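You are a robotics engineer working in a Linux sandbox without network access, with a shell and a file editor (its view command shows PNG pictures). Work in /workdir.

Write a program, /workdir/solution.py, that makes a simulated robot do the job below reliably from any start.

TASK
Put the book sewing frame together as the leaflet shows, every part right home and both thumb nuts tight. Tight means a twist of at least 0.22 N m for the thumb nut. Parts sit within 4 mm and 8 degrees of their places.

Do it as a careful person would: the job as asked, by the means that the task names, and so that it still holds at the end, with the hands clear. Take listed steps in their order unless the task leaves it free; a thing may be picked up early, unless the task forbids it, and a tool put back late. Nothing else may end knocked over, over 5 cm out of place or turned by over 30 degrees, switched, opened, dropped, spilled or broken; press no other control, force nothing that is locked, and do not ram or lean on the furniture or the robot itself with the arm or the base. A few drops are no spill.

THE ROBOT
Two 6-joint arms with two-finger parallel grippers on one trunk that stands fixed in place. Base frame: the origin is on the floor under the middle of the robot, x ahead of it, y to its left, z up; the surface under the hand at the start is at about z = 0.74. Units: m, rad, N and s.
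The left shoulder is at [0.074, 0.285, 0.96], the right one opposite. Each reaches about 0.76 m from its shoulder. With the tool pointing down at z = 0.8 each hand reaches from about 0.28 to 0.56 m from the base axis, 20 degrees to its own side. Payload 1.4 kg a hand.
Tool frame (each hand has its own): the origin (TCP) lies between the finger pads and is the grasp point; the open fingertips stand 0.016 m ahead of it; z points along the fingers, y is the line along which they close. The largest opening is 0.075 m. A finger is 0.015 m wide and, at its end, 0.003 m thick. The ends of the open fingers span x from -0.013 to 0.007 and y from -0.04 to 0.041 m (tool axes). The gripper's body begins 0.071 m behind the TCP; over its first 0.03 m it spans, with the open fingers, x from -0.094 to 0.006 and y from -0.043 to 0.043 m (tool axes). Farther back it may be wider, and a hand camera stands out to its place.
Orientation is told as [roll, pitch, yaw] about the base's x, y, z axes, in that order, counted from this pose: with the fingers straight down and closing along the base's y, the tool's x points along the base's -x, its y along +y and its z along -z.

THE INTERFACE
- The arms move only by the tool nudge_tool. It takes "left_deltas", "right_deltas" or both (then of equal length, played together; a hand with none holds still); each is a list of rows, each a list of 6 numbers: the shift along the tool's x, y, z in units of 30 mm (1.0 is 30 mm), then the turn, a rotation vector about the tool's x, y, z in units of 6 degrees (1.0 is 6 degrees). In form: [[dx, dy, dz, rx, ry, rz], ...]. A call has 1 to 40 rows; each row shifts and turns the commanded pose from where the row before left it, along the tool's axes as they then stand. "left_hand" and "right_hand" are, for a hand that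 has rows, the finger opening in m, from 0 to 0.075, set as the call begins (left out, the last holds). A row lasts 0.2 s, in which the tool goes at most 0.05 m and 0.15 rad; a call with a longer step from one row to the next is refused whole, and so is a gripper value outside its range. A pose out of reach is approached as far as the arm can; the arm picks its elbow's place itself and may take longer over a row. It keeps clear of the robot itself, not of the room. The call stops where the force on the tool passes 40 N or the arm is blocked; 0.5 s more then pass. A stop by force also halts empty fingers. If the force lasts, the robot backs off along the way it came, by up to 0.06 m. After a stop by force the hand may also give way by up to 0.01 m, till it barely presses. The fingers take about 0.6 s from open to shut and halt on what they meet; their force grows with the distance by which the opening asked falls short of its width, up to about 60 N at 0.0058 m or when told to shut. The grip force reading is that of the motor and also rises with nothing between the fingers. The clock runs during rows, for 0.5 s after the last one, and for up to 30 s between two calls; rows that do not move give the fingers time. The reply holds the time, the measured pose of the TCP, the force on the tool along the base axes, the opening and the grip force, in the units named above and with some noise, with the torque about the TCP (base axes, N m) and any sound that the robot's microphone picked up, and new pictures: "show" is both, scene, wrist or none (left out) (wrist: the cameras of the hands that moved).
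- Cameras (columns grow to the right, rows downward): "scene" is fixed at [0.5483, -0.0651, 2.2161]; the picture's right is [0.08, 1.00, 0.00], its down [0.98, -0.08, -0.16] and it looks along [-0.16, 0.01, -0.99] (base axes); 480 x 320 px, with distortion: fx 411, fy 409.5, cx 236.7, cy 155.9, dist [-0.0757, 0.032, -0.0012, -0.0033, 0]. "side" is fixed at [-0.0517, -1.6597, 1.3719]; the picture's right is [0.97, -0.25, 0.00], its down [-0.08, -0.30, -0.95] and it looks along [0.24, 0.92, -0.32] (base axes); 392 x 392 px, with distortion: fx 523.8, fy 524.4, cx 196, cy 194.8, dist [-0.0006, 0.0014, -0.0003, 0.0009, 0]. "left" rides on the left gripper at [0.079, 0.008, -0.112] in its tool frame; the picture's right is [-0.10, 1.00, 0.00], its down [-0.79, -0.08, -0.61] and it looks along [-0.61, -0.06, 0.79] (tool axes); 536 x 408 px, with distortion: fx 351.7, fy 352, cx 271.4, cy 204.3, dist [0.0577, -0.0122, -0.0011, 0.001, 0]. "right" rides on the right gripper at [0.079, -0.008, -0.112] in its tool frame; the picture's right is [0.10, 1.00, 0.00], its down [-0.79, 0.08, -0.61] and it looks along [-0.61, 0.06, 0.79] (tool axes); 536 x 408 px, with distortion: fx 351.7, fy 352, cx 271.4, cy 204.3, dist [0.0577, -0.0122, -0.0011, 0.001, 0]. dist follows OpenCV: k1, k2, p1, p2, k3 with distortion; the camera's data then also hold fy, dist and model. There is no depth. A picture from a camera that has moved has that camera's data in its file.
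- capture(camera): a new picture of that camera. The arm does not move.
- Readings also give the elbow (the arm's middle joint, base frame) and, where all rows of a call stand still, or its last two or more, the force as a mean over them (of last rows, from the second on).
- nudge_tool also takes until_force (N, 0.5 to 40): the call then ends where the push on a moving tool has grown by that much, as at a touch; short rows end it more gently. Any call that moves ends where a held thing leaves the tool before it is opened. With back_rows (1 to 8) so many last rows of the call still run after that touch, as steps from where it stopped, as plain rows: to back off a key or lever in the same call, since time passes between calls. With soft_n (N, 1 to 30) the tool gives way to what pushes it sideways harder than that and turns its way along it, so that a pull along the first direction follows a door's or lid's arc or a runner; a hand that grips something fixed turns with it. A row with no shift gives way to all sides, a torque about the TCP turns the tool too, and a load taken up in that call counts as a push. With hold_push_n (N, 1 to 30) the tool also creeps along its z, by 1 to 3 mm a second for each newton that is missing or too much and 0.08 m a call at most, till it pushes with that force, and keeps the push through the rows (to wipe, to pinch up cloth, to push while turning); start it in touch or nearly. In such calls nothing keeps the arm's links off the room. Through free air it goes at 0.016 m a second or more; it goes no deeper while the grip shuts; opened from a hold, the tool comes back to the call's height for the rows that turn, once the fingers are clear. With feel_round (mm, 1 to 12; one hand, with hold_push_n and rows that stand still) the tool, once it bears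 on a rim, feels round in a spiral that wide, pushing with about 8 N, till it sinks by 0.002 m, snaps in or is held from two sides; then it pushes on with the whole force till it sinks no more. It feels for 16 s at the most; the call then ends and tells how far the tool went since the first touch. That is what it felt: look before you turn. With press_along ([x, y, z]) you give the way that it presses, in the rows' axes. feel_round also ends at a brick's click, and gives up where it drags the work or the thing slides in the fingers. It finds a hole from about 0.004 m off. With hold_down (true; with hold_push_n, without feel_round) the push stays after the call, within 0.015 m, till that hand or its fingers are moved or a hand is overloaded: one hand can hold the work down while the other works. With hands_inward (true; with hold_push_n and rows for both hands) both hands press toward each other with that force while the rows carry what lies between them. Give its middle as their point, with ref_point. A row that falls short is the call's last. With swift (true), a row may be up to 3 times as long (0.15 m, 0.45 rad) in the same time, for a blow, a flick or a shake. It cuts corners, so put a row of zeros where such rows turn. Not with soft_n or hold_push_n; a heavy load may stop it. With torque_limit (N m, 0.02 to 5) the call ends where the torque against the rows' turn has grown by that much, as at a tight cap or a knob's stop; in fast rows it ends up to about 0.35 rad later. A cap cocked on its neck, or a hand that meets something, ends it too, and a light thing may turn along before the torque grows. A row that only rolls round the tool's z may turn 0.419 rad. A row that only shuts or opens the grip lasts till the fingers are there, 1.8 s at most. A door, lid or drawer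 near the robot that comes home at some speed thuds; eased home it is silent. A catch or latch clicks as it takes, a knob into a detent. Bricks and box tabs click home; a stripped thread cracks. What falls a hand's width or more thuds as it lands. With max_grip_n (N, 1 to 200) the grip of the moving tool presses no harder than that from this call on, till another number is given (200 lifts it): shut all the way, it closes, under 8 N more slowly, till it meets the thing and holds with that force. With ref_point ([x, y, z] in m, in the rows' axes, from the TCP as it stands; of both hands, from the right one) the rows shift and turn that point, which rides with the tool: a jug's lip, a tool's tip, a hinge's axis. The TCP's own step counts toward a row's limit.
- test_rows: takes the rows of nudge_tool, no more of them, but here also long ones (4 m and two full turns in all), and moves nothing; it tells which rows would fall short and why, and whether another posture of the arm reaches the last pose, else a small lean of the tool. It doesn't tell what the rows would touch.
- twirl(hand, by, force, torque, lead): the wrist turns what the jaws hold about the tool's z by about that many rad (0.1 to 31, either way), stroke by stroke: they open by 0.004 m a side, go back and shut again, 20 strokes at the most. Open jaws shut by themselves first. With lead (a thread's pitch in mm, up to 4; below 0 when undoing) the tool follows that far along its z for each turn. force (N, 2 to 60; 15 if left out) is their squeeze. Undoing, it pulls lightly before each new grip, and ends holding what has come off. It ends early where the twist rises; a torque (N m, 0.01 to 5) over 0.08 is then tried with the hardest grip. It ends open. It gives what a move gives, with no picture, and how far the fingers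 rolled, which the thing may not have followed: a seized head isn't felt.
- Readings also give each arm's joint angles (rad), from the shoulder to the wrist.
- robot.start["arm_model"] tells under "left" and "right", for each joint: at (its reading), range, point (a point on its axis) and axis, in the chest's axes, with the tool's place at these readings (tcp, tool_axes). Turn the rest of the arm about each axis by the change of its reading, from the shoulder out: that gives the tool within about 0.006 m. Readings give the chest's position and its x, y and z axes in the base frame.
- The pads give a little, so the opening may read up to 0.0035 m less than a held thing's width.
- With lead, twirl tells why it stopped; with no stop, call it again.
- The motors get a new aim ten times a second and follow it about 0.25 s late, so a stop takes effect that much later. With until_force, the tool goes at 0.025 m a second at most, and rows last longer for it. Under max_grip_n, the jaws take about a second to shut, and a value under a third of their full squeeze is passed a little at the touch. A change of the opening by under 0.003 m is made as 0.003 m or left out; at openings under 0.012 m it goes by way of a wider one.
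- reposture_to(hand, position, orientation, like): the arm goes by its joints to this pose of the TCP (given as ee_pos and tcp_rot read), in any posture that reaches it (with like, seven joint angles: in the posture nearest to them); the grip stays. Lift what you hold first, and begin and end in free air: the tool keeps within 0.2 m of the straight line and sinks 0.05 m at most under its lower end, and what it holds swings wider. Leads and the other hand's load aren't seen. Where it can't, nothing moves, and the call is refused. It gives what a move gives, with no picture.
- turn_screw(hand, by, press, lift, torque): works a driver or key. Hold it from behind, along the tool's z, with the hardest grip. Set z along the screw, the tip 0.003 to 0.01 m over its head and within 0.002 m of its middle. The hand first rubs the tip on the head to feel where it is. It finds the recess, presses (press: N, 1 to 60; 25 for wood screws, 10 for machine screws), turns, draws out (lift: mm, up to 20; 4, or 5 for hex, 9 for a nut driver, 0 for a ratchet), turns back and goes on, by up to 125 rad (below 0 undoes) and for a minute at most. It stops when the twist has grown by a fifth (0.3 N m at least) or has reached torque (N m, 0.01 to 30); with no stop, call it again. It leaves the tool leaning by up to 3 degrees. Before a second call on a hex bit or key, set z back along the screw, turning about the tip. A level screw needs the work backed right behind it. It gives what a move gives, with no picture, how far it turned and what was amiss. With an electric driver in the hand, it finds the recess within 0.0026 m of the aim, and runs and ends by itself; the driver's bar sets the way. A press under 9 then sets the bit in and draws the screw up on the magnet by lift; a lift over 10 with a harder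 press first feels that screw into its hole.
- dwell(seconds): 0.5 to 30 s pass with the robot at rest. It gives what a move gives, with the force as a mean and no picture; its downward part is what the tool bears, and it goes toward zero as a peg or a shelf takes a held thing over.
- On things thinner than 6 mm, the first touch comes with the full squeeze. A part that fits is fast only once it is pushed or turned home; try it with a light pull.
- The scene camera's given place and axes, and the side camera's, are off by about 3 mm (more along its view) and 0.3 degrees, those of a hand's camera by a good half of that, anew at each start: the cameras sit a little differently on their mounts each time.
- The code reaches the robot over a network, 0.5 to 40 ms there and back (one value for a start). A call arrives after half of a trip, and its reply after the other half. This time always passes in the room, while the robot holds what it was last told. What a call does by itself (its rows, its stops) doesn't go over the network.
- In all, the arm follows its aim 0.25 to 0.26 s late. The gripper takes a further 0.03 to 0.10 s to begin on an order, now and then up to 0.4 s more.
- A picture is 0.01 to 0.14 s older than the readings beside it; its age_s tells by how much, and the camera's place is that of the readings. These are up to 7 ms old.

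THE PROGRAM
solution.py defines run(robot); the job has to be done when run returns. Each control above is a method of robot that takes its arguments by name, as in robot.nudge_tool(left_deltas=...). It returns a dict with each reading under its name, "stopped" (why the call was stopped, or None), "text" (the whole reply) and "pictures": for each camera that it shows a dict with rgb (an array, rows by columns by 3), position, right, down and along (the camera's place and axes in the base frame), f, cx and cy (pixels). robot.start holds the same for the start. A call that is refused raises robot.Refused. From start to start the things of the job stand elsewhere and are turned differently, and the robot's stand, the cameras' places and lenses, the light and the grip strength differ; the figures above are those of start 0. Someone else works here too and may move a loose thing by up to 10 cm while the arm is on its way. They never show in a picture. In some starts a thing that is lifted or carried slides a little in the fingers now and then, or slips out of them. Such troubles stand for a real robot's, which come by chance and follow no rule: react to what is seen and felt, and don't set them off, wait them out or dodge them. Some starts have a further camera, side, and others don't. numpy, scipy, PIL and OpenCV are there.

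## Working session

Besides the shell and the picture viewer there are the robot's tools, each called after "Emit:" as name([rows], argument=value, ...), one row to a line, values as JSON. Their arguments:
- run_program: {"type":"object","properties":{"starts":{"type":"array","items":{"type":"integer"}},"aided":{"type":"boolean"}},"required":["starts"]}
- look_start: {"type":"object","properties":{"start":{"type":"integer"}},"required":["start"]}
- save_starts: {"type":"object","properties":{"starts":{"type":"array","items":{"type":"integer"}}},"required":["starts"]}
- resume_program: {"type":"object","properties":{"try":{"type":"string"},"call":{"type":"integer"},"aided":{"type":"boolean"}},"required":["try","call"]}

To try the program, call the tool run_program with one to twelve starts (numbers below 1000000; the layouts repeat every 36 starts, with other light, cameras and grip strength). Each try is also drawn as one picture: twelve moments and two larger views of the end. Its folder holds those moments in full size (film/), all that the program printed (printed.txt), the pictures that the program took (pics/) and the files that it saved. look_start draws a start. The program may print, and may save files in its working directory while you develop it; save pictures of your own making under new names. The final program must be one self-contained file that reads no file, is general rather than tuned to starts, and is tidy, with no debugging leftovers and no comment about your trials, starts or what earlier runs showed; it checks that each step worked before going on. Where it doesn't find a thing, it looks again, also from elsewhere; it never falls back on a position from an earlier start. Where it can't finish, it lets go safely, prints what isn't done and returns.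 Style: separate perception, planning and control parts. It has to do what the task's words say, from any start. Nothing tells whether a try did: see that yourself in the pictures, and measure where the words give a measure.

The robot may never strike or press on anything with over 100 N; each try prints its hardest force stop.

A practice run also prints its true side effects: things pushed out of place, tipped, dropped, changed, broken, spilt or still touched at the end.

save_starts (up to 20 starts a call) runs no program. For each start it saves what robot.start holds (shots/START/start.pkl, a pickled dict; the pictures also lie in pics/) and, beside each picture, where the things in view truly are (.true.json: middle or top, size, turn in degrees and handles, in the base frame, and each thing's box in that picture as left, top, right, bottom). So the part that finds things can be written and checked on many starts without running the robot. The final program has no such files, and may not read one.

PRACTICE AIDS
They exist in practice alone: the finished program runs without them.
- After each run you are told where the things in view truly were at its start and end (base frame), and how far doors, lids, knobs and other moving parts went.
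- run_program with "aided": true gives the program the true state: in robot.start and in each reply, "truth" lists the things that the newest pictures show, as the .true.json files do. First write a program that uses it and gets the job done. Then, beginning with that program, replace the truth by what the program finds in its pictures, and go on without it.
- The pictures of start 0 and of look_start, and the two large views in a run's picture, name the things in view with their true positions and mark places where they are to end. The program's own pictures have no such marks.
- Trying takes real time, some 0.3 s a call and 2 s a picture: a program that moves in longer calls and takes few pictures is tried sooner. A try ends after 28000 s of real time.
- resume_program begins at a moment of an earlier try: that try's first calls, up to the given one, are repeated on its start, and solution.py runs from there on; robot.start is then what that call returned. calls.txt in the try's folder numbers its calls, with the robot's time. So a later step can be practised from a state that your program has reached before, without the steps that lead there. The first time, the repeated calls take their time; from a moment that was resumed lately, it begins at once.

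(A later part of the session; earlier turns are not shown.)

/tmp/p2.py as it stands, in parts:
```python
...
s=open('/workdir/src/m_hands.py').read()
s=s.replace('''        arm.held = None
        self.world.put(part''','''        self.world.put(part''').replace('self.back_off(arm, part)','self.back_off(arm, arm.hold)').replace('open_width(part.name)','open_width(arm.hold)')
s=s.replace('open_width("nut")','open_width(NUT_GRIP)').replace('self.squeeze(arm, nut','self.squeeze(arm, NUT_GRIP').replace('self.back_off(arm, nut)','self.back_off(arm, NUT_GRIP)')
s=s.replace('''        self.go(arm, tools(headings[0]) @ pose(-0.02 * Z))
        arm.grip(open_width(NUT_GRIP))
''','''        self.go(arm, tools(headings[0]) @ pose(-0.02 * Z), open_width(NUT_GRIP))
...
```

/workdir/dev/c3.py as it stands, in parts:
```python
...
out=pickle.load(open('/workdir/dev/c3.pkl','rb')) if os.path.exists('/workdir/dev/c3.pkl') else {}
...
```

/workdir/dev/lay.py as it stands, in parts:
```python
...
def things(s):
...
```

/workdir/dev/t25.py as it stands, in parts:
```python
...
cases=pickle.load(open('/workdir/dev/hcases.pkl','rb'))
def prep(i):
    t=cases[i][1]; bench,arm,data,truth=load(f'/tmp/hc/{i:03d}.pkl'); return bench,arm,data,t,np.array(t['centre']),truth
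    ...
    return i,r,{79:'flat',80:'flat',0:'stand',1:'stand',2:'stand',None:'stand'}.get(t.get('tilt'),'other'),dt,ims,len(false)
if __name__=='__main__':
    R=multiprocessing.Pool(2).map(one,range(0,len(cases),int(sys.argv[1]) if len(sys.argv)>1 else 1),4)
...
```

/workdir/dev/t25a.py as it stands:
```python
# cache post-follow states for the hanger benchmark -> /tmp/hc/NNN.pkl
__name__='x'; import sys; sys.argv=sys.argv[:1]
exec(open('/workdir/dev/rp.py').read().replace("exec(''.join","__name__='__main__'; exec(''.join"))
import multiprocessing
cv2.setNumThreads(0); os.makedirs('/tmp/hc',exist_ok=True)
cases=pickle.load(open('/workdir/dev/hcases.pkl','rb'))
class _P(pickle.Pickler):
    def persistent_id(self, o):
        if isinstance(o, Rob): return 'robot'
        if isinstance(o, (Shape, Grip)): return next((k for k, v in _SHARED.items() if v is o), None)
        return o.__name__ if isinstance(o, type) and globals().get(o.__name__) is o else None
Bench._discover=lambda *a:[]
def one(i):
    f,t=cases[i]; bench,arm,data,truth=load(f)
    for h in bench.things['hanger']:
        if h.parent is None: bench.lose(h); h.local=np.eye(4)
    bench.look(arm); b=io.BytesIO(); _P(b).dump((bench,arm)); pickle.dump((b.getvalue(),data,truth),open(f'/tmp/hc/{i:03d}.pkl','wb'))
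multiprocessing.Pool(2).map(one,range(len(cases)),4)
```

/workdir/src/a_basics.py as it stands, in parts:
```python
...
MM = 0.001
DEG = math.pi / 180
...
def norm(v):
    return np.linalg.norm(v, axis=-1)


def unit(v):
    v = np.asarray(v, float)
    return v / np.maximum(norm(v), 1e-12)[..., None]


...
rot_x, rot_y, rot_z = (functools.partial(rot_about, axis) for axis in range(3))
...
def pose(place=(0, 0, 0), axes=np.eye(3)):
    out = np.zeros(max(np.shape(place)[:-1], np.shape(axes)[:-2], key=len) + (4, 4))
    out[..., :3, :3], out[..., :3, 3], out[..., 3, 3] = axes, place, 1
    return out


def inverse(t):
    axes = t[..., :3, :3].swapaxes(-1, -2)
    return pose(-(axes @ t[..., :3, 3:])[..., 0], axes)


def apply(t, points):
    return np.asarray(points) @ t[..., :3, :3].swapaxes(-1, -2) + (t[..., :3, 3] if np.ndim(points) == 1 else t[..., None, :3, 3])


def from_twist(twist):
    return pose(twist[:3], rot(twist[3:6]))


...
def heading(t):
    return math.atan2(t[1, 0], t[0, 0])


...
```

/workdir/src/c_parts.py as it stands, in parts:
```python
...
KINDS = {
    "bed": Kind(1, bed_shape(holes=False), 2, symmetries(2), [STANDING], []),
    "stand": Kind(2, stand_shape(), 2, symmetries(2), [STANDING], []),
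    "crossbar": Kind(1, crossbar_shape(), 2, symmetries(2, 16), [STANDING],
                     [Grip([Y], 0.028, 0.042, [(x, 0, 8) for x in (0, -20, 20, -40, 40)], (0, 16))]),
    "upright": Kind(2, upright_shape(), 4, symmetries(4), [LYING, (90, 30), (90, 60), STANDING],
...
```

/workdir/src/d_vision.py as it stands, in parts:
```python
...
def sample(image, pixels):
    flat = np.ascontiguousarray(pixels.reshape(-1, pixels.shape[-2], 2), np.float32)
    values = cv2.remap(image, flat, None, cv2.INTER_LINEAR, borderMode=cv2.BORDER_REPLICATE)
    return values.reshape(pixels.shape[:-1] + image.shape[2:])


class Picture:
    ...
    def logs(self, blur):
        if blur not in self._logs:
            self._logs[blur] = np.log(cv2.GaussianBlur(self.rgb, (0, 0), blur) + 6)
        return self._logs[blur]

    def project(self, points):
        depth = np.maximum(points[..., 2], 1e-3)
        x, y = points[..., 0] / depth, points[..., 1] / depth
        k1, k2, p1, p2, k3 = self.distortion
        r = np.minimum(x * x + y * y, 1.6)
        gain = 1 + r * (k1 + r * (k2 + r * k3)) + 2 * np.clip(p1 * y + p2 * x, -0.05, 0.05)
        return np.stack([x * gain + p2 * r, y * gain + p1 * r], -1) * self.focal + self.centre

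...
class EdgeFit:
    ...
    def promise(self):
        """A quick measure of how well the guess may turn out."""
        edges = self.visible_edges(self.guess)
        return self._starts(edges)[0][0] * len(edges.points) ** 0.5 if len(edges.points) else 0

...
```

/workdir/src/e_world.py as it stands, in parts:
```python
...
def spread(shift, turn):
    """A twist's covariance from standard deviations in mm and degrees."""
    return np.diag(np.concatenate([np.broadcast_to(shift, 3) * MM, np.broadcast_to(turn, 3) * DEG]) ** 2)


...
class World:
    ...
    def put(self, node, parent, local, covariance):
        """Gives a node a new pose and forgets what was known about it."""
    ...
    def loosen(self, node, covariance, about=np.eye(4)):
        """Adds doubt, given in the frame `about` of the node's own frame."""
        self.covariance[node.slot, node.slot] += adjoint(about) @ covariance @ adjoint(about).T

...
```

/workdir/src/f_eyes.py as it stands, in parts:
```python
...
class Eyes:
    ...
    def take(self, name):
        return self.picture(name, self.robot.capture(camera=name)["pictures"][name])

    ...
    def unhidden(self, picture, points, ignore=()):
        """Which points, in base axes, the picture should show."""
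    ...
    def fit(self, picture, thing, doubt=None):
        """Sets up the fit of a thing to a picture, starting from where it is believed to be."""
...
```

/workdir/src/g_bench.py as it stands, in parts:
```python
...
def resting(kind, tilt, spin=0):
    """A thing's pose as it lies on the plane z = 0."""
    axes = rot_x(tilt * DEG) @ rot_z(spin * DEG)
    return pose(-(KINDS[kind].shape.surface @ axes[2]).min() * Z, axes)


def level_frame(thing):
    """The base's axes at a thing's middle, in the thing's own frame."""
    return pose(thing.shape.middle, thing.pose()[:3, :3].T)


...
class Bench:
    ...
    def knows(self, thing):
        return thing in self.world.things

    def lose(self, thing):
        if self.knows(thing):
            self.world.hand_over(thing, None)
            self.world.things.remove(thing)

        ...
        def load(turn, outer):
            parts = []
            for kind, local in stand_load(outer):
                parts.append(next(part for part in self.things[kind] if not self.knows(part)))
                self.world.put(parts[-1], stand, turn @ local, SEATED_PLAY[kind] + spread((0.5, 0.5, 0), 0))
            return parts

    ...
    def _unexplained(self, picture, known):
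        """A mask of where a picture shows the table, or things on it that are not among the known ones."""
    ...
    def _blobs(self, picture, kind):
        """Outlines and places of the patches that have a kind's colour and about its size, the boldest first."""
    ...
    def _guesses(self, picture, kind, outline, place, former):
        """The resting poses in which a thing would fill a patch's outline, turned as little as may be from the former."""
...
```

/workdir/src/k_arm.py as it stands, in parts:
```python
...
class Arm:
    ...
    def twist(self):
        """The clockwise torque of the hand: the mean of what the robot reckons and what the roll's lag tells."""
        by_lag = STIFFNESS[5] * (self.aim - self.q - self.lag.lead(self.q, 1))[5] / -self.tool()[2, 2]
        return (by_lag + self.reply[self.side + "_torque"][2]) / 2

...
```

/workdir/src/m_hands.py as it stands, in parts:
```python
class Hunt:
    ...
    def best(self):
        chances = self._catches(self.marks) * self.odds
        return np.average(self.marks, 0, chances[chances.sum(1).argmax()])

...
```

View /workdir/v/a.png

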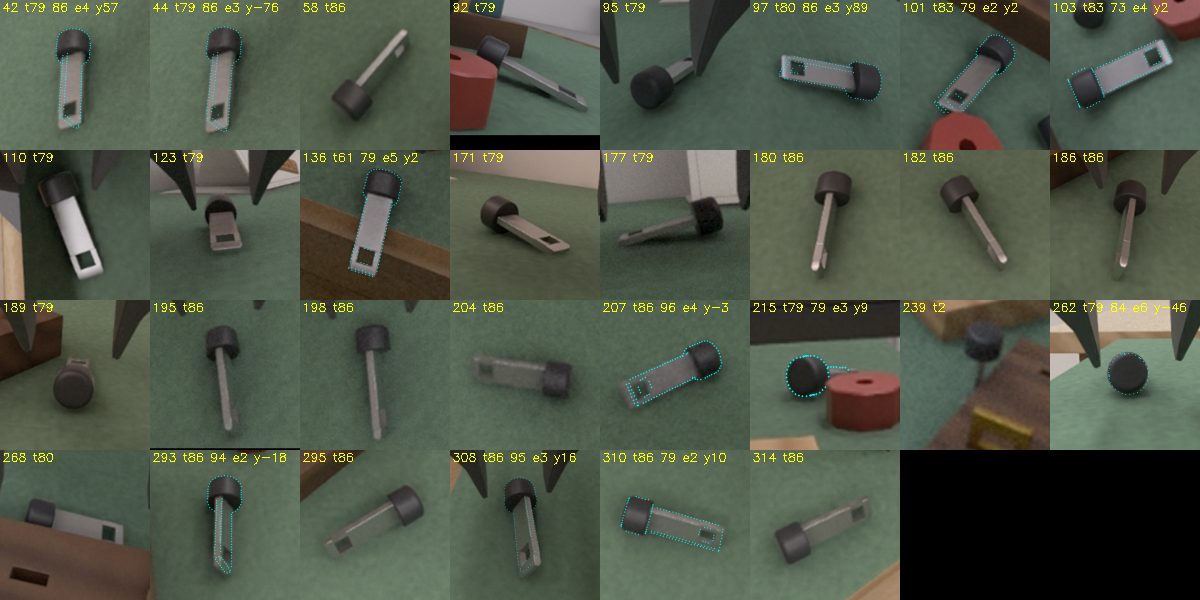

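```bash
cd /workdir; cat > dev/t26.py <<'EOF'
import sys; L=[int(a) for a in sys.argv[1:]]; sys.argv=sys.argv[:1]; __name__='x'
exec(open('/workdir/dev/t25.py').read())
for i in L:
    bench,arm,data,t,c,truth=prep(i); pic=bench.eyes.take(arm.side); th=next(h for h in bench.things['hanger'] if not bench.knows(h)); out=[]
    for outline,place in bench._blobs(pic,'hanger'):
        if norm(place-c)>0.05: continue
        G=bench._guesses(pic,'hanger',outline,place,np.eye(4)); out.append(f"| blob {cv2.contourArea(outline):.0f} g{len(G)}")
        size=th.shape.radius; seed=spread((2 + 15 * size, 2 + 15 * size, 0), (0, 0, min(8, 0.4 / size)))
        def suppose(p):
            bench.world.put(th,None,p,spread(0,(0,0,2))); bench.world.loosen(th,seed,level_frame(th)); return bench.eyes.fit(pic,th)
        G.sort(key=lambda g:-suppose(g).promise()); best={}
        for k,g in enumerate(G[:25]):
            m=suppose(g).best(least=25); r=round(math.degrees(math.acos(np.clip(g[2,2],-1,1))))
            if m and (r not in best or m.score>best[r][1].score+1): best[r]=(k,m,norm(apply(g@from_twist(m.twist),0.028*Z)-c))
        out+=[f"t{r}#{k} e{e*1e3:.0f} {m.share:.2f}/{m.count} s{m.score:.0f};" for r,(k,m,e) in sorted(best.items())]; bench.lose(th)
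    print(i,t.get('tilt'),*out)
EOF
OMP_NUM_THREADS=1 python dev/t26.py 42 44 97 110 171 177 58 180 182 186 195 198 204 207 293 295 308 310 314 239 240
```

```text
42 79 | blob 1315 g14 t79#1 e4 0.81/91 s46; t86#5 e4 0.67/106 s47;
44 79 | blob 1739 g13 t79#2 e3 0.87/90 s50; t86#0 e4 0.72/109 s52;
97 80 | blob 2044 g13 t79#2 e2 0.60/90 s26; t86#0 e3 0.68/116 s49;
110 79 | blob 1032 g63 t79#9 e23 0.37/72 s5; t86#0 e12 0.21/103 s-5; t180#24 e42 0.27/71 s13; | blob 4496 g14 t79#1 e1 0.61/95 s29; t86#4 e5 0.39/108 s6;
171 79 | blob 341 g19 t79#2 e27 0.53/41 s1; t86#0 e49 0.58/48 s11; t180#6 e54 0.28/45 s-1; | blob 952 g0
177 79
58 86 | blob 1248 g18 t79#5 e3 0.44/96 s13; t86#0 e3 0.60/113 s30;
180 86 | blob 596 g0
182 86
186 86
195 86 | blob 3073 g55 t0#10 e23 0.26/65 s1; t79#4 e4 0.39/87 s7; t86#1 e3 0.65/108 s32; t180#19 e21 0.20/102 s2;
198 86 | blob 3164 g16 t79#4 e3 0.32/85 s2; t86#0 e3 0.64/109 s32;
204 86 | blob 1292 g13 t79#0 e3 0.50/96 s19; t86#3 e2 0.49/113 s18;
207 86 | blob 1006 g18 t79#2 e3 0.49/88 s16; t86#0 e2 0.45/115 s32;
293 86 | blob 916 g117 t0#11 e24 0.38/80 s15; t79#6 e2 0.50/85 s14; t86#1 e1 0.66/83 s29; t180#24 e19 0.25/103 s8; | blob 254 g57 t79#3 e3 0.48/87 s15; t86#1 e1 0.66/83 s29; t180#20 e29 0.55/93 s25;
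295 86 | blob 1542 g18 t79#0 e2 0.54/85 s19; t86#1 e1 0.56/107 s23;
308 86 | blob 3304 g20 t79#4 e3 0.44/88 s10; t86#0 e1 0.68/81 s30; t180#15 e26 0.14/95 s-5; | blob 850 g63 t79#2 e3 0.44/88 s11; t86#3 e1 0.65/82 s26;
310 86 | blob 1078 g18 t79#0 e2 0.73/95 s39; t86#4 e1 0.66/107 s35;
314 86 | blob 1042 g55 t0#12 e29 0.37/52 s3; t79#0 e4 0.47/96 s14; t86#4 e2 0.60/113 s31;
239 2
240 2 | blob 441 g120 t0#10 e2 0.53/79 s25; t79#15 e24 0.53/33 s5; t86#14 e21 0.37/32 s3; t180#24 e29 0.32/73 s3; | blob 588 g140 t0#8 e2 0.54/79 s25; t79#22 e38 0.51/36 s5; t86#14 e23 0.38/47 s4;
```

```bash
cd /workdir; cat > dev/t27.py <<'EOF'
# fit the true rest for each case -> dev/htrue.pkl
import sys; sys.argv=sys.argv[:1]; __name__='x'
exec(open('/workdir/dev/t25.py').read()); __name__='__main__'
def one(i):
    bench,arm,data,t,c,truth=prep(i); pic=bench.eyes.take(arm.side); th=next(h for h in bench.things['hanger'] if not bench.knows(h))
    rest={79:(79,0),80:(79,0),86:(86,90),0:(0,0),1:(0,0),2:(0,0),None:(0,0)}.get(t.get('tilt'))
    if rest is None: return None
    G=[]
    for yaw in np.arange(0,6.28,0.2):
        p=pose(axes=rot_z(yaw))@resting('hanger',*rest); m=apply(p,0.028*Z); p[:3,3]+=[*(c-m)[:2],0.74]
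        if rest[0]==79 and abs((math.degrees(heading(p))-t['yaw']+90)%180-90)>8: continue
        G.append(p)
    def suppose(p):
        bench.world.put(th,None,p,spread(0,(0,0,2))); bench.world.loosen(th,spread((3,3,0),(0,0,6)),level_frame(th)); return bench.eyes.fit(pic,th)
    G.sort(key=lambda g:-suppose(g).promise())
    M=[(m.score,k,g@from_twist(m.twist),m.share) for k,g in enumerate(G[:4]) if (m:=suppose(g).best(least=25))]
    return (rest,)+max(M)[2:] if M else None
pickle.dump(multiprocessing.Pool(2).map(one,range(len(cases)),4),open('/workdir/dev/htrue.pkl','wb'))
EOF
cat > dev/t28.py <<'EOF'
import sys; sys.argv=sys.argv[:1]; __name__='x'
exec(open('/workdir/dev/t25.py').read())
np.set_printoptions(precision=2)
S=collections.defaultdict(list)
for i,r in enumerate(pickle.load(open('/workdir/dev/htrue.pkl','rb'))):
    if r is None or r[2]<0.45: continue
    bench,arm,data,t,c,truth=prep(i); pic=bench.eyes.take(arm.side); T=inverse(pic.camera.pose())@r[1]; eye=inverse(T)[:3,3]; s=unit(eye-0.028*Z)
    if bench.eyes.unhidden(pic,apply(r[1],KINDS['hanger'].shape.surface)).mean()<0.9: continue
    L=pic.logs(1); F=np.dstack([L[...,0]-L[...,1],L[...,2]-L[...,1],L[...,1]]); m=bench._unexplained(pic,bench.world.things)>0
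    tab=np.median(F[m],0)
    get=lambda P:np.median(sample(F,pic.project(apply(T,np.array(P)*MM))[None])[0],0)-tab
    head=get([(x,y,z) for x in(-4,4) for y in (-4,4) for z in (47,52)])
    face=get([(x,1.7*np.sign(s[1]),z) for x in(-3,0,3) for z in (17,22,27,32)])
    strip=get([(6.9*np.sign(s[0]),0,z) for z in (5,10,17,22,27,32)])
    S['head'].append(head); S['tab'].append(tab)
    if abs(s[1])>0.25 and s[2]<0.6: S[f'face{r[0][0]}'].append([*face,face[:2].sum()/head[:2].sum()])
    if abs(s[0])>0.4 and s[2]<0.6: S[f'strip{r[0][0]}'].append([*strip,strip[:2].sum()/head[:2].sum()])
    S[f'share{r[0][0]}'].append([r[2]])
for k,v in sorted(S.items()): print(k,len(v),*np.percentile(v,[2,10,50,90,98],axis=0).T)
EOF
OMP_NUM_THREADS=1 python dev/t27.py; OMP_NUM_THREADS=1 python dev/t28.py
```

```text
face79 167 [0.23 0.24 0.27 0.31 0.33] [0.15 0.17 0.2  0.23 0.24] [-0.19  0.01  0.21  0.74  1.06] [0.92 0.95 0.99 1.07 1.13]
face86 38 [0.01 0.02 0.08 0.24 0.26] [0.   0.01 0.07 0.19 0.23] [-0.59 -0.5  -0.25  0.01  0.59] [0.04 0.06 0.3  0.91 0.96]
head 280 [0.18 0.21 0.25 0.26 0.28] [0.14 0.18 0.23 0.25 0.26] [-1.37 -1.17 -0.84 -0.66 -0.57]
share0 1 [0.5 0.5 0.5 0.5 0.5]
share79 208 [0.66 0.77 0.88 0.94 0.97]
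share86 71 [0.5  0.6  0.7  0.81 0.92]
strip79 64 [0.05 0.07 0.13 0.17 0.2 ] [0.02 0.04 0.09 0.12 0.14] [-0.56 -0.48 -0.32 -0.19 -0.08] [0.15 0.29 0.46 0.63 0.74]
strip86 70 [0.07 0.11 0.24 0.29 0.31] [0.06 0.08 0.18 0.22 0.23] [-0.35 -0.22  0.12  0.22  0.67] [0.25 0.39 0.9  1.02 1.11]
tab 280 [-0.28 -0.25 -0.21 -0.18 -0.1 ] [-0.29 -0.29 -0.23 -0.18 -0.14] [4.08 4.26 4.42 4.56 4.64]
```

```bash
cd /workdir; cat > dev/t29.py <<'EOF'
import sys; sys.argv=sys.argv[:1]; __name__='x'
exec(open('/workdir/dev/t25.py').read()); __name__='__main__'
TR=pickle.load(open('/workdir/dev/htrue.pkl','rb'))
def one(i):
    bench,arm,data,t,c,truth=prep(i); pic=bench.eyes.take(arm.side); th=next(h for h in bench.things['hanger'] if not bench.knows(h)); M=[]
    for s in (-40,-30,-20,-10,0,10,20,30,40):
        bench.world.put(th,None,TR[i][1]@pose(axes=rot_z(s*DEG)),spread(0,(0,0,4))); bench.world.loosen(th,spread((2,2,1),(0,0,3)),level_frame(th)); m=bench.eyes.fit(pic,th).best(least=25)
        if m: M.append((m.score,s+m.twist[5]/DEG,m.share))
    return (cases[i][0].split('/')[3],tuple(t['centre']),t['yaw']),f"{i}:{max(M)[1]:.0f}/{max(M)[2]:.2f}"
D=collections.defaultdict(list)
for k,v in multiprocessing.Pool(2).map(one,[i for i,r in enumerate(TR) if r and r[0][0]==86],2): D[k].append(v)
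for k,v in D.items(): print(k[0],*v)
EOF
OMP_NUM_THREADS=1 python dev/t29.py
```

```text
033_start2 57:-10/0.86 58:-7/0.78 59:-8/0.92 60:-4/0.90 61:-4/0.87 62:-3/0.90 63:-4/0.84 64:-8/0.91 65:-6/0.97 66:-4/0.96
034_start50 179:-1/0.91 180:1/0.93 181:0/0.92 182:-31/0.85 183:2/0.80 184:0/0.97
034_start50 185:6/0.98 186:4/0.92 187:6/0.87
034_start50 191:-4/0.79 192:-3/0.82 193:-1/0.78 194:-3/0.73 195:-3/0.73 196:-3/0.74 197:-3/0.73 198:31/0.63 199:1/0.60 200:-5/0.68
034_start50 203:-24/0.72 204:-18/0.70 205:-28/0.72 206:-21/0.73 207:-19/0.58 208:-28/0.71
034_start50 209:-24/0.87 210:-25/0.82
034_start51 220:-3/0.87 221:-3/0.87
034_start51 222:-1/0.68 223:-22/0.77 224:-25/0.68 225:-26/0.81 226:-22/0.83 227:-25/0.77
034_start67 282:-4/0.84 283:-5/0.93
034_start67 291:-26/0.92 292:-12/0.70 293:-23/0.77 294:-24/0.78 295:-31/0.72
034_start67 296:3/0.86 297:8/0.91 298:3/0.84 299:4/0.87 300:3/0.84 301:5/0.85 302:3/0.83 303:3/0.83 304:7/0.90 305:3/0.83
034_start67 306:22/0.82 307:28/0.78 308:27/0.85 309:27/0.82 310:22/0.85
034_start67 311:22/0.70 312:-2/0.70 313:26/0.66 314:19/0.74 315:30/0.86
```

```bash
cd /workdir; cat src/h_plan.py src/i_plan.py
```

```text
# ======================================================================================================
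# Planning
# ======================================================================================================

LOWEST_JOINTS = np.array([-1.9, -0.9, 0.47, -1.46, -1.4, -1.98])
HIGHEST_JOINTS = np.array([1.9, 1.95, 2.72, 1.49, 1.4, 1.98])
EASY_JOINTS = np.array([[-1.5, -0.5, 1.5, -1.1, -0.3, -1.4], [1.5, 1.6, 2.4, 1.2, 0.3, 1.4]])
TRUNK = Shape(BLACK, 1000).box((0, 0, 830), (326, 860, 126)).cylinder(130, 0, 860).cylinder(80, 860, 1700)
FAR = 0.04


class Room:
    """Tells how far groups of balls are from a set of bodies, each a shape with its pose."""

    def __init__(self, bodies):
        solids = [(placed @ pose(solid.centre), *solid[1:]) for shape, placed in bodies for solid in shape.solids]
        placed, self.half, self.round = (np.array(column) for column in zip(*solids))
        self.back = inverse(placed)

    @staticmethod
    def _distance(points, half, is_round):
        x, y, z = np.moveaxis(abs(points), -1, 0)
        x, y = np.where(is_round, np.sqrt(x * x + y * y), x), np.where(is_round, 0, y)
        x, y, z = x - half[..., 0], y - half[..., 1], z - half[..., 2]
        return np.sqrt(sum(np.maximum(d, 0) ** 2 for d in (x, y, z))) + np.minimum(np.maximum(np.maximum(x, y), z), 0)

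    def clearance(self, balls):
        """For balls[case, group, member], the least distance in each case, up to FAR."""
        middles = balls[..., :3].mean(2)
        radii = (norm(balls[..., :3] - middles[:, :, None]) + balls[..., 3]).max(2)
        rough = self._distance(apply(self.back, middles.reshape(-1, 3)), self.half[:, None], self.round[:, None])
        rough = rough.reshape(-1, *radii.shape)
        solid, case, group = np.nonzero(rough - radii < np.minimum((rough + radii).min((0, 2)), FAR)[:, None])
        near, least = balls[case, group], np.full(len(balls), FAR)
        fine = self._distance(apply(self.back[solid], near[..., :3]), self.half[solid, None], self.round[solid, None])
        np.minimum.at(least, case, (fine - near[..., 3]).min(1))
        return least


def shape_balls(shape, placed):
    points = apply(placed, shape.surface[np.linspace(0, len(shape.surface) - 1, 84).astype(int)])
    points = points[np.argsort(points[:, np.ptp(points, axis=0).argmax()])]
    return np.column_stack([points, np.zeros(84)]).reshape(-1, 14, 4)


def way_length(a, b):
    return norm((b - a) * [0.45, 0.4, 0.35, 0.25, 0.2, 0.14])


class Planner:
    """Postures and paths for one arm among the given bodies, with its fingers so far open and maybe a load."""

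    def __init__(self, arm, level, bodies, opening, load=None, reserve=0.08):
        self.arm, self.level, self.reserve = arm, level, reserve
        self.room, self.trunk = Room([(TRUNK, np.eye(4))] + bodies), Room([(TRUNK, np.eye(4))])
        self.bare = hand_balls(opening)
        self.hand = np.concatenate([self.bare, shape_balls(*load)]) if load else self.bare

    def joints(self, tools):
        q = self.arm.linkage.joints(tools)
        return np.where(((q > LOWEST_JOINTS) & (q < HIGHEST_JOINTS)).all(-1, keepdims=True), q, np.nan)

    def strain(self, tools):
        """How awkward the postures for these tool poses are; infinite at the joints' limits."""
        q = self.arm.linkage.joints(tools)
        low, high = EASY_JOINTS
        beyond = np.maximum((low - q) / (low - LOWEST_JOINTS), (q - high) / (HIGHEST_JOINTS - high)).clip(0)
        troubled = sum(1.2 * np.exp(-(norm(q - posture) / 0.35) ** 2) for posture in self.arm.shunned)
        return np.where((beyond < 1 - self.reserve).all(-1), beyond ** 2 @ [1, 1, 3.5, 1, 1, 1] + troubled, np.inf)

    def clearance(self, q):
        hand = placed_balls(self.arm.linkage.tool(q), self.hand)
        limbs = arm_balls(self.arm.kinematics, q)
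        balls = np.concatenate([hand, limbs[:, None]], 1)
        as_read = placed_balls(self.arm.kinematics.tool(q), self.bare[:-1])
        few = hand[:, :, 10, None]
        own = norm(few[..., :3] - limbs[:, None, :4, :3]) - few[..., 3] - limbs[:, None, :4, 3]
        return np.min([self.room.clearance(balls), (balls[..., 2] - balls[..., 3]).min((1, 2)) - self.level + 0.003,
                       1.3 * (self.trunk.clearance(as_read) - 0.006), own.min((1, 2)) - 0.01], 0)

    def crowding(self, tools):
        """How tight it gets for tools[case, stage]; infinite where the arm would touch something."""
        gaps = self.clearance(self.arm.linkage.joints(tools.reshape(-1, 4, 4))).reshape(tools.shape[:2])
        return np.where(gaps.min(1) > 0.03 * self.reserve - 0.001, (np.maximum(1 - gaps / 0.01, 0) ** 2).mean(1), np.inf)

    def cheapest(self, tools, costs, roughly=False):
        """The cost and the index of the best of tools[case, stage]; roughly, by the postures alone."""
        costs = costs + self.strain(tools).mean(1)
        if roughly:
            return costs.min(), costs.argmin()
        order, best = np.argsort(costs), (np.inf, 0)
        for first in range(0, len(order), 16):
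            some = order[first:first + 16]
            some = some[costs[some] < best[0]]
            if not len(some):
                break
            best = min(best, *zip(costs[some] + self.crowding(tools[some]), some))
        return best

    def route(self, end):
        """Postures, one for each row, on a free way from where the arm is to the end; None if there is none."""
        ways = (self._way(np.array([self.arm.q, end]), margin) for margin in (0.022, 0.012, 0.005, 0))
        return next((self._paced(way) for way in ways if way), None)

    def _way(self, ends, margin):
        gaps = np.maximum(self.clearance(ends), [-0.03, -0.002])

        def joined(a, b):
            path = np.linspace(a, b, math.ceil(way_length(a, b) / 0.008) + 2)[1:]
            need = (gaps - 0.0015 + 0.12 * way_length(path[:, None], ends)).min(1).clip(max=margin)
            return all((self.clearance(path[k::4]) >= need[k::4]).all() for k in range(min(4, len(path))))

        if joined(*ends):
            return list(ends)
        outs = [[[q]] + [[q, up] for up in self._raised(q) if joined(q, up)] for q in ends]
        pairs = sorted(itertools.product(*outs), key=lambda pair: self._total(pair[0] + pair[1][::-1]))
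        return next((a + b[::-1] for a, b in pairs[1:] if joined(a[-1], b[-1])), None) or self._explore(outs, joined)

    @staticmethod
    def _total(way):
        return sum(map(way_length, way, way[1:]))

    def _raised(self, q):
        """Postures above and behind the given one."""
        tool = self.arm.linkage.tool(q)
        back, aside = -tool[:3, 2], np.cross(tool[:3, 1], Z)
        shifts = np.array([0.025 * Z, 0.06 * Z, 0.13 * Z, 0.03 * back, 0.08 * back, 0.02 * Z - 0.08 * aside, 0.04 * (aside + Z)])
        options = [option for option in self.joints(pose(shifts) @ tool) if np.isfinite(option).all()]
        return options + [np.clip(q - [0, lift, -bend, 0, 0, 0], LOWEST_JOINTS, HIGHEST_JOINTS)
                          for lift, bend in ((0.25, 0), (0.5, 0.1), (0.9, 0.3))]

    def _explore(self, trees, joined):
        """Grows random trees from both ends till they meet, and then cuts the corners."""
        chance = np.random.default_rng(0)
        ends = np.array([tree[0][0] for tree in trees])
        low = np.maximum(ends.min(0) - [0.4, 1.0, 0.6, 0.8, 0.6, 0.6], LOWEST_JOINTS)
        high = np.minimum(ends.max(0) + [0.4, 0.1, 0.6, 0.4, 0.6, 0.6], HIGHEST_JOINTS)
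        for turn in range(400):
            mine, theirs, aim = trees[turn % 2], trees[1 - turn % 2], chance.uniform(low, high)
            branch = mine[way_length(np.array([b[-1] for b in mine]), aim).argmin()]
            q = branch[-1] + (aim - branch[-1]) * min(1, chance.uniform(0.03, 0.15) / way_length(branch[-1], aim))
            if not joined(branch[-1], q):
                continue
            mine.append(branch + [q])
            other = theirs[way_length(np.array([b[-1] for b in theirs]), q).argmin()]
            if joined(q, other[-1]):
                way, kept = (mine[-1] + other[::-1])[::1 - 2 * (turn % 2)], [0]
                while kept[-1] < len(way) - 1:
                    k = kept[-1]
                    kept.append(next(n for n in range(len(way) - 1, k, -1) if n == k + 1 or joined(way[k], way[n])))
                return [way[k] for k in kept]
        return None

    def _paced(self, way):
        """Spaces the rows of a way: short ones near things and toward its end."""
        path = np.vstack([way[0]] + [np.linspace(a, b, math.ceil(way_length(a, b) / 0.006) + 2)[1:]
                                     for a, b in zip(way, way[1:])])
        steps = way_length(path[:-1], path[1:])
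        pace = np.clip(1.4 * minimum_filter1d(self.clearance(path[1:]), 7), 0.012, 0.05)
        pace = np.minimum(pace, 0.004 + 0.8 * np.cumsum(steps[::-1])[::-1])
        times = np.concatenate([[0], np.cumsum(steps / pace + 1e-9)])
        rows = np.linspace(0, times[-1], math.ceil(times[-1]) + 1)[1:]
        return np.column_stack([np.interp(rows, times, joint) for joint in path.T])


# ------------------------------------------------------------------------------------------------------
# Taking parts from one place to another
# ------------------------------------------------------------------------------------------------------

Transfer = namedtuple("Transfer", "cost arm grip grasp goal")
NO_TRANSFER = Transfer(np.inf, None, None, None, None)
APPROACH = 0.045
LIFT = 0.03
OVERHEAD = 0.022
LENS = np.array([79, 0, -112]) * MM
PAD_TIP, PAD_MIDLINE = np.array([-0.5, 0, 15]) * MM, unit([-0.35, 0, -1])


def grasps(kind, grip, placed, step=0.12):
    """Tool poses, in a part's frame, for taking it as it lies, and a cost for each."""
    lines, up = np.vstack([grip.lines, np.negative(grip.lines)]), placed[2, :3]
    lines = lines[abs(lines @ up) < (0.4 if grip.stretch else 0.27)]
    if grip.stretch is None:
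        lines = np.vstack([unit(lines + np.outer(lean - lines @ up, up)) for lean in (0, -0.14, 0.14, -0.28, 0.28)])
    options = list(itertools.product(lines, np.arange(-0.72, 0.93, step), grip.holds))
    if not options:
        return np.zeros((0, 4, 4)), np.zeros(0)
    lines, tilts, holds = (np.array(column) for column in zip(*options))
    ahead = unit(np.cross(lines, up))
    axes = np.stack([ahead, lines, np.cross(ahead, lines)], -1) @ rot_y(-tilts) @ FINGERS_DOWN
    rise = up @ axes
    corners = np.vstack([FINGER_END, FINGER_KNEE]) + Y * grip.opening / 2 - PAD_TIP
    lowest = (rise @ np.vstack([corners, corners * [1, -1, 1]]).T).min(1)
    height = holds * MM @ up - (KINDS[kind].shape.surface @ up).min()
    below = np.minimum(0.009, np.maximum(height - 0.0025, 0.8 * height))
    spots = PAD_TIP + PAD_MIDLINE * ((below + lowest) / (rise @ PAD_MIDLINE))[:, None]
    tools, costs = pose(holds * MM, axes) @ pose(-spots), 8 * (lines @ up) ** 2 + (holds[:, 0] / 60) ** 2
    if grip.stretch is None:
        return tools[spots[:, 2] < 0.018], (costs + grip.risk + 2 * lines[:, 2] ** 4)[spots[:, 2] < 0.018]
    bearing = holds[:, None] * [MM, MM, 0] + (np.arange(*grip.stretch)[:, None] + 0.5) * MM * Z
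    x, _, z = np.moveaxis(apply(inverse(tools), bearing), -1, 0) / MM
    covered = ((x < 5.5) & (z < 14) & (x > 0.83 * z - 18.5)).sum(1)
    sole_out_of_view = np.maximum((inverse(tools)[:, :3, 3] - LENS) @ [1, 0, 0.25], 0) * (up[2] > -0.5)
    return tools[covered >= 5], (costs + 2 / np.maximum(covered, 1) + 20 * sole_out_of_view)[covered >= 5]


def staged(tools, rises, backs):
    """For each tool pose, the same raised and the same drawn back along the fingers."""
    return np.stack([pose(rise * Z) @ tools for rise in rises] + [tools @ pose(-back * Z) for back in backs], -3)


def plan_placing(planner, tools, costs, goals, depth, roughly=False):
    """The cost, the grasp and the goal with which a part is best set down, or slid down by a depth."""
    placings = (goals[:, None] @ tools).reshape(-1, 4, 4)
    costs = np.tile(costs, len(goals)) + 0.6 * (placings[:, 2, 0] + 0.25) ** 2
    able = np.flatnonzero(placings[:, 2, 2] < -3 * planner.reserve)
    if not len(able):
        return np.inf, None, None
    short = pose(min(0.005, depth / 4) * Z) @ placings[able]
    cost, k = planner.cheapest(staged(short, (0, depth + OVERHEAD), (0.025,)), costs[able], roughly)
    return cost, tools[able[k] % len(tools)], goals[able[k] // len(tools)]


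class Pickings:
    """The ways in which the arms can take a part as it is placed among some bodies."""

    def __init__(self, bench, kind, placed, bodies, any_grip=False):
        self.level, self.ways = bench.level, []
        for grip in KINDS[kind].grips[:None if any_grip else 1]:
            tools, costs = grasps(kind, grip, placed, 0.12 if abs(placed[2, 2]) > 0.9 and len(grip.lines) > 1 else 0.04)
            stages = staged(placed @ tools, (0, LIFT), (APPROACH / 2, APPROACH))
            for arm in bench.arms.values():
                planner = Planner(arm, self.level, bodies, grip.opening)
                total = costs + planner.strain(stages).mean(1)
                able = total < 2 + min((way[-1].min() for way in self.ways if way[1] is not grip), default=np.inf)
                if able.any():
                    total[able] += planner.crowding(stages[able])
                    able &= np.isfinite(total)
                if able.any():
                    self.ways.append((planner, grip, tools[able], total[able]))

    def transfer(self, goals, depth=0.0, bodies=None, roughly=False):
        """The best way to one of the goals, maybe among other bodies than at the start."""
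        options = [NO_TRANSFER]
        for planner, grip, tools, costs in self.ways:
            planner = Planner(planner.arm, self.level, bodies, grip.opening) if bodies else planner
            cost, grasp, goal = plan_placing(planner, tools, costs, goals, depth, roughly)
            options.append(Transfer(cost, planner.arm, grip, grasp, goal))
        return min(options, key=lambda option: option.cost)


# ------------------------------------------------------------------------------------------------------
# Laying the work out
# ------------------------------------------------------------------------------------------------------

LEAFLET_BULK = functools.reduce(lambda shape, k: shape.box((80 + 16 * k, 0, 23 * k), (250 - 32 * k, 450, 46 * k)),
                                range(1, 7), Shape(ANY, 1000))
BED_BULK = Shape(ANY, 1000).box((0, 0, 13), (345, 175, 26))
STAND_BULK = Shape(ANY, 1000).box((0, 0, 105), (190, 135, 210))
UNSEEN_TABLE = Shape(ANY, 1000).box((700, 0, 840), (800, 1600, 210))
HAND_BULK = Shape(ANY, 1000).box((-44, 0, -130), (104, 125, 160)).box((55, 0, -122), (110, 60, 46))
FINGER_BULK = Shape(ANY, 1000).box((-11, 0, 2), (36, 12, 28)).box((-30, 0, -31), (74, 34, 38))
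LIMB_BULK = Shape(ANY, 1000).cylinder(90, -42, 42)
PARKED = np.array([1.55, -0.25, 1.75, 1.25, 0, 0])
STROKE_STEP = 0.125

# Slants of a line of sight, the best first, and spots of a picture that keep the fingers well away from what it shows.
FROM_ABOVE, ASLANT, FROM_THE_SIDE = (0.36, 0.06, 0.2, 0.5, 0.65, 0.8, 0.95), (1.1, 0.95, 1.25, 1.4, 1.55), (1.4, 1.1, 1.25, 1.55)
PAST_THE_FINGERS = ((0, -0.33), (-0.42, -0.28), (0.42, -0.28))


def bodies_of(bench, but=()):
    """The shape and pose of everything that an arm has to keep clear of."""
    bodies = [(STAND_BULK if thing.name == "stand" and thing in bench.unread else thing.shape, thing.pose())
              for thing in bench.world.things if thing not in but]
    if any(thing.name == "stand" and not bench.knows(thing) for thing in bench.unread):
        bodies.append((UNSEEN_TABLE, np.eye(4)))
    return bodies if bench.leaflet is None else bodies + [(LEAFLET_BULK, bench.leaflet)]


def frame_bodies(bed, seat):
    """The frame on a bed at this pose, as it stands when a seat is the last of its step to be filled."""
    done = SEATS[:max(k for k, other in enumerate(SEATS) if other.kind == seat.kind) + 1]
    return [(KINDS["bed"].shape, bed)] + [(KINDS[other.kind].shape, bed @ seat_on_bed(other)) for other in done if other != seat]


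def goals_of(bed, seat):
    return bed @ seat_on_bed(seat) @ KINDS[seat.kind].symmetries


def gaps(bodies, shape, poses):
    """How far a shape is from the bodies at each of the poses."""
    return Room(bodies).clearance(placed_balls(poses, np.pad(shape.surface[None, ::2], ((0, 0), (0, 0), (0, 1)))))


def other_arm_bodies(bench, arm):
    other, = (other for other in bench.arms.values() if other is not arm)
    hand = [(HAND_BULK, other.tool())] + [(FINGER_BULK, other.tool() @ pose(way * (other.opening / 2 + 0.004))) for way in (Y, -Y)]
    return hand + [(LIMB_BULK, pose(ball[:3])) for ball in arm_balls(other.kinematics, other.q)]


def plan_view(bench, point, distance, arms, earlier, slants, spots=((0, -0.2),)):
    """An arm and a tool pose from which its camera sees a point, if possible from elsewhere than the earlier places:
    at one of the spots of its picture, and at one of the slants from the vertical, the nearer to the first the better."""
    best, things = (np.inf, None, None), [(thing.shape, thing.pose()) for thing in bench.world.things]
    grid = np.meshgrid(np.arange(24) * 15 * DEG, slants, (-0.7, 0, 0.7), (1, 1.15, 1.3, 1.5), range(len(spots)))
    yaw, slant, roll, reach, spot = (column.ravel() for column in grid)
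    for arm in arms:
        others = other_arm_bodies(bench, arm)
        planner, screens = Planner(arm, bench.level, bodies_of(bench) + others, WIDEST), Room([(TRUNK, np.eye(4))] + things + others)
        mount = bench.eyes.cameras[arm.side].local
        ahead = unit(np.pad(spots, ((0, 0), (0, 1)), constant_values=1) @ mount[:3, :3].T)[spot]
        across = unit(np.cross(Y, ahead))
        sighting = pose(mount[:3, 3] + ahead * distance * reach[:, None], np.stack([across, np.cross(ahead, across), ahead], -1))
        tools = pose(point, rot_z(yaw) @ rot_y(-slant) @ FINGERS_DOWN @ rot_z(roll)) @ inverse(sighting)
        eyes, q = apply(tools, mount[:3, 3]), planner.joints(tools)
        costs = planner.strain(tools) + (slant - slants[0]) ** 2 + 0.3 * roll ** 2 + 3 * (reach - 1)
        costs += sum(2 * np.exp(-(norm(eyes - eye) / (0.4 * distance)) ** 2) for eye in earlier)
        costs += 0.5 * np.nan_to_num(way_length(arm.q, q))
        for k in np.argsort(costs):
            if costs[k] >= best[0]:
                break
            sight = np.pad(np.linspace(eyes[k], point + 0.015 * Z, 40)[:-7], ((0, 0), (0, 1)))
            if planner.clearance(q[k, None])[0] > 0.022 and screens.clearance(sight[None, None])[0] > 0.008:
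                best = (costs[k], arm, tools[k])
    return best[1:]


def plan_strokes(bench, place, bodies):
    """The cost, the arm, the grasp and the headings of the best stroke for turning a nut down at a place."""
    tools, _ = grasps("nut", NUT_GRIP, np.eye(4))
    tools = tools[(tools[:, 1, 1] > 0.999) & (tools[:, 0, 2] > -0.01)][::2][:3]
    headings = np.arange(math.pi, -math.pi, -STROKE_STEP)
    options = [(np.inf, None, None, None)]
    for arm, grasp in itertools.product(bench.arms.values(), tools):
        planner = Planner(arm, bench.level, bodies, NUT_GRIP.opening)
        stages = staged(pose(place, rot_z(headings)) @ grasp, (0,), (0.02,))
        q = planner.joints(stages)
        able = (q[..., 2] > 0.95).all(1) & (abs(q[:, 0, 3:]) < [1.35, 1.1, 1.9]).all(1)
        if able.any() and bodies:
            able[able] = planner.clearance(q[able, 0]) > 0.0015
        runs = [list(run) for ok, run in itertools.groupby(range(len(able)), able.__getitem__) if ok]
        run = max(runs, key=len, default=[])
        if len(run) > 6:
            cost = 2 / (len(run) * STROKE_STEP) + 1.5 * grasp[0, 2] ** 2 + 3 * (np.maximum(1.5 - q[run, 0, 2], 0) ** 2).mean()
            options.append((cost, arm, grasp, headings[run]))
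    return min(options, key=lambda option: option[0])


def slide(start, end, count):
    """Poses along the bed's way from one pose to another."""
    return np.array([start @ from_twist(twist_between(start, end) * share) for share in np.linspace(0, 1, count)])


def plan_bed(bench, parts):
    """Where the bed should stand, so that each part is within easy reach of its seat."""
    now, shape = bench.bed.pose(), bench.bed.shape
    stands = [(stand.shape, stand.pose()) for stand in bench.things["stand"]]
    loose = [thing for thing in bench.world.things if thing.parent is None and thing.name not in FURNITURE]
    spare = min(0.015, gaps(stands, shape, now[None])[0] - 0.001)
    bar, nuts = STEPS[3][0], STEPS[4]
    bar_grasps = grasps("crossbar", KINDS["crossbar"].grips[0], np.eye(4))
    planners = [Planner(arm, bench.level, [], WIDEST) for arm in bench.arms.values()]
    pickings = {seat: Pickings(bench, seat.kind, parts[seat].pose(), bodies_of(bench, (parts[seat],)))
                for seat in STEPS[0] + STEPS[1] if parts[seat].parent is not bench.bed}

    def costs(bed, way):
        yield min(6, *(plan_placing(p, *bar_grasps, goals_of(bed, bar), bar.depth * MM, True)[0] for p in planners))
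        for nut in nuts:
            place = (bed @ seat_on_bed(nut))[:3, 3]
            yield min(6, plan_strokes(bench, place, [])[0]) + 20 * max(0, 0.37 - place[0])
        for seat, picking in pickings.items():
            yield 0.2 * min(5, picking.transfer(goals_of(bed, seat), seat.depth * MM + 0.01, roughly=True).cost) ** 2
        for thing in loose if len(way) else ():
            yield 0.15 * (gaps([(shape, placed) for placed in way], thing.shape, thing.pose()[None])[0] < 0.02)

    moves = np.array(list(itertools.product(np.arange(-0.24, 0.061, 0.03), np.linspace(-0.12, 0.12, 9), (-0.25, 0, 0.25))))
    moves = moves[(abs(moves[:, 2]) < 4.5 * norm(moves[:, :2])) & (norm(moves) > 0.001)]
    best = (sum(costs(now, [])), now)
    for cost, (x, y, turn) in sorted(zip(0.6 + 3 * norm(moves * [1, 1.3, 0.4]), map(tuple, moves))):
        bed = pose((x, y, 0)) @ now @ pose(axes=rot_z(turn))
        way = slide(now, bed, 7)
        if gaps(stands, shape, way).min() > spare and bench.inset(apply(bed, shape.surface)).min() > 0.01:
            for cost in itertools.accumulate(costs(bed, way), initial=cost):
                if cost > best[0]:
                    break
            else:
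                best = (cost, bed)
    return best[1]


def free_spots(bench, kind, bodies, chance):
    """Poses at which a part could be laid on the table, those nearest to where an arm works best first."""
    shape, count = KINDS[kind].shape, 4000
    places = np.column_stack([chance.uniform([0.24, -0.62], [0.6, 0.62], (count, 2)), np.full(count, bench.level)])
    rest = resting(kind, *KINDS[kind].rests[0])
    spots = pose(places, rot_z(chance.uniform(0, 2 * math.pi, count))) @ pose(-apply(rest, shape.middle) * [1, 1, 0]) @ rest
    spots = spots[bench.inset(apply(spots, shape.surface[::8])).min(1) > 0.022]
    spots = spots[gaps(bodies, shape, spots) > 0.018] if len(spots) else spots
    reach = np.min([norm((spots[:, :3, 3] - arm.kinematics.base)[:, :2]) for arm in bench.arms.values()], 0)
    return spots[np.argsort(abs(reach - 0.32) + chance.uniform(0, 0.15, len(spots)))]


def ways_to_lay(kind):
    """The poses, against a resting one, at which a part may be let go. A hanger rolls flat by itself from a slant."""
    spec = KINDS[kind]
    slanted = [inverse(resting(kind, *spec.rests[0])) @ resting(kind, 85, spin) for spin in (60, -60) if kind == "hanger"]
    return np.concatenate([way @ spec.symmetries for way in [np.eye(4)] + slanted])


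def plan_shift(bench, part, bodies, keep_off, onward, chance, first_choice=None):
    """A transfer that lays a part down where it is handier. onward tells the cost of going on from a pose."""
    pickings, options = Pickings(bench, part.name, part.pose(), bodies, any_grip=True), [NO_TRANSFER]
    spots = list(free_spots(bench, part.name, bodies + keep_off, chance)[:200]) if pickings.ways else []
    for spot in spots if first_choice is None else [first_choice] + spots:
        step = pickings.transfer(spot @ ways_to_lay(part.name))
        if np.isfinite(step.cost):
            options.append(step._replace(cost=step.cost + min(onward(spot), 50) + norm((spot - part.pose())[:3, 3])))
        if sum(option.cost < 50 for option in options) >= 12:
            break
    return min(options, key=lambda option: option.cost)
```

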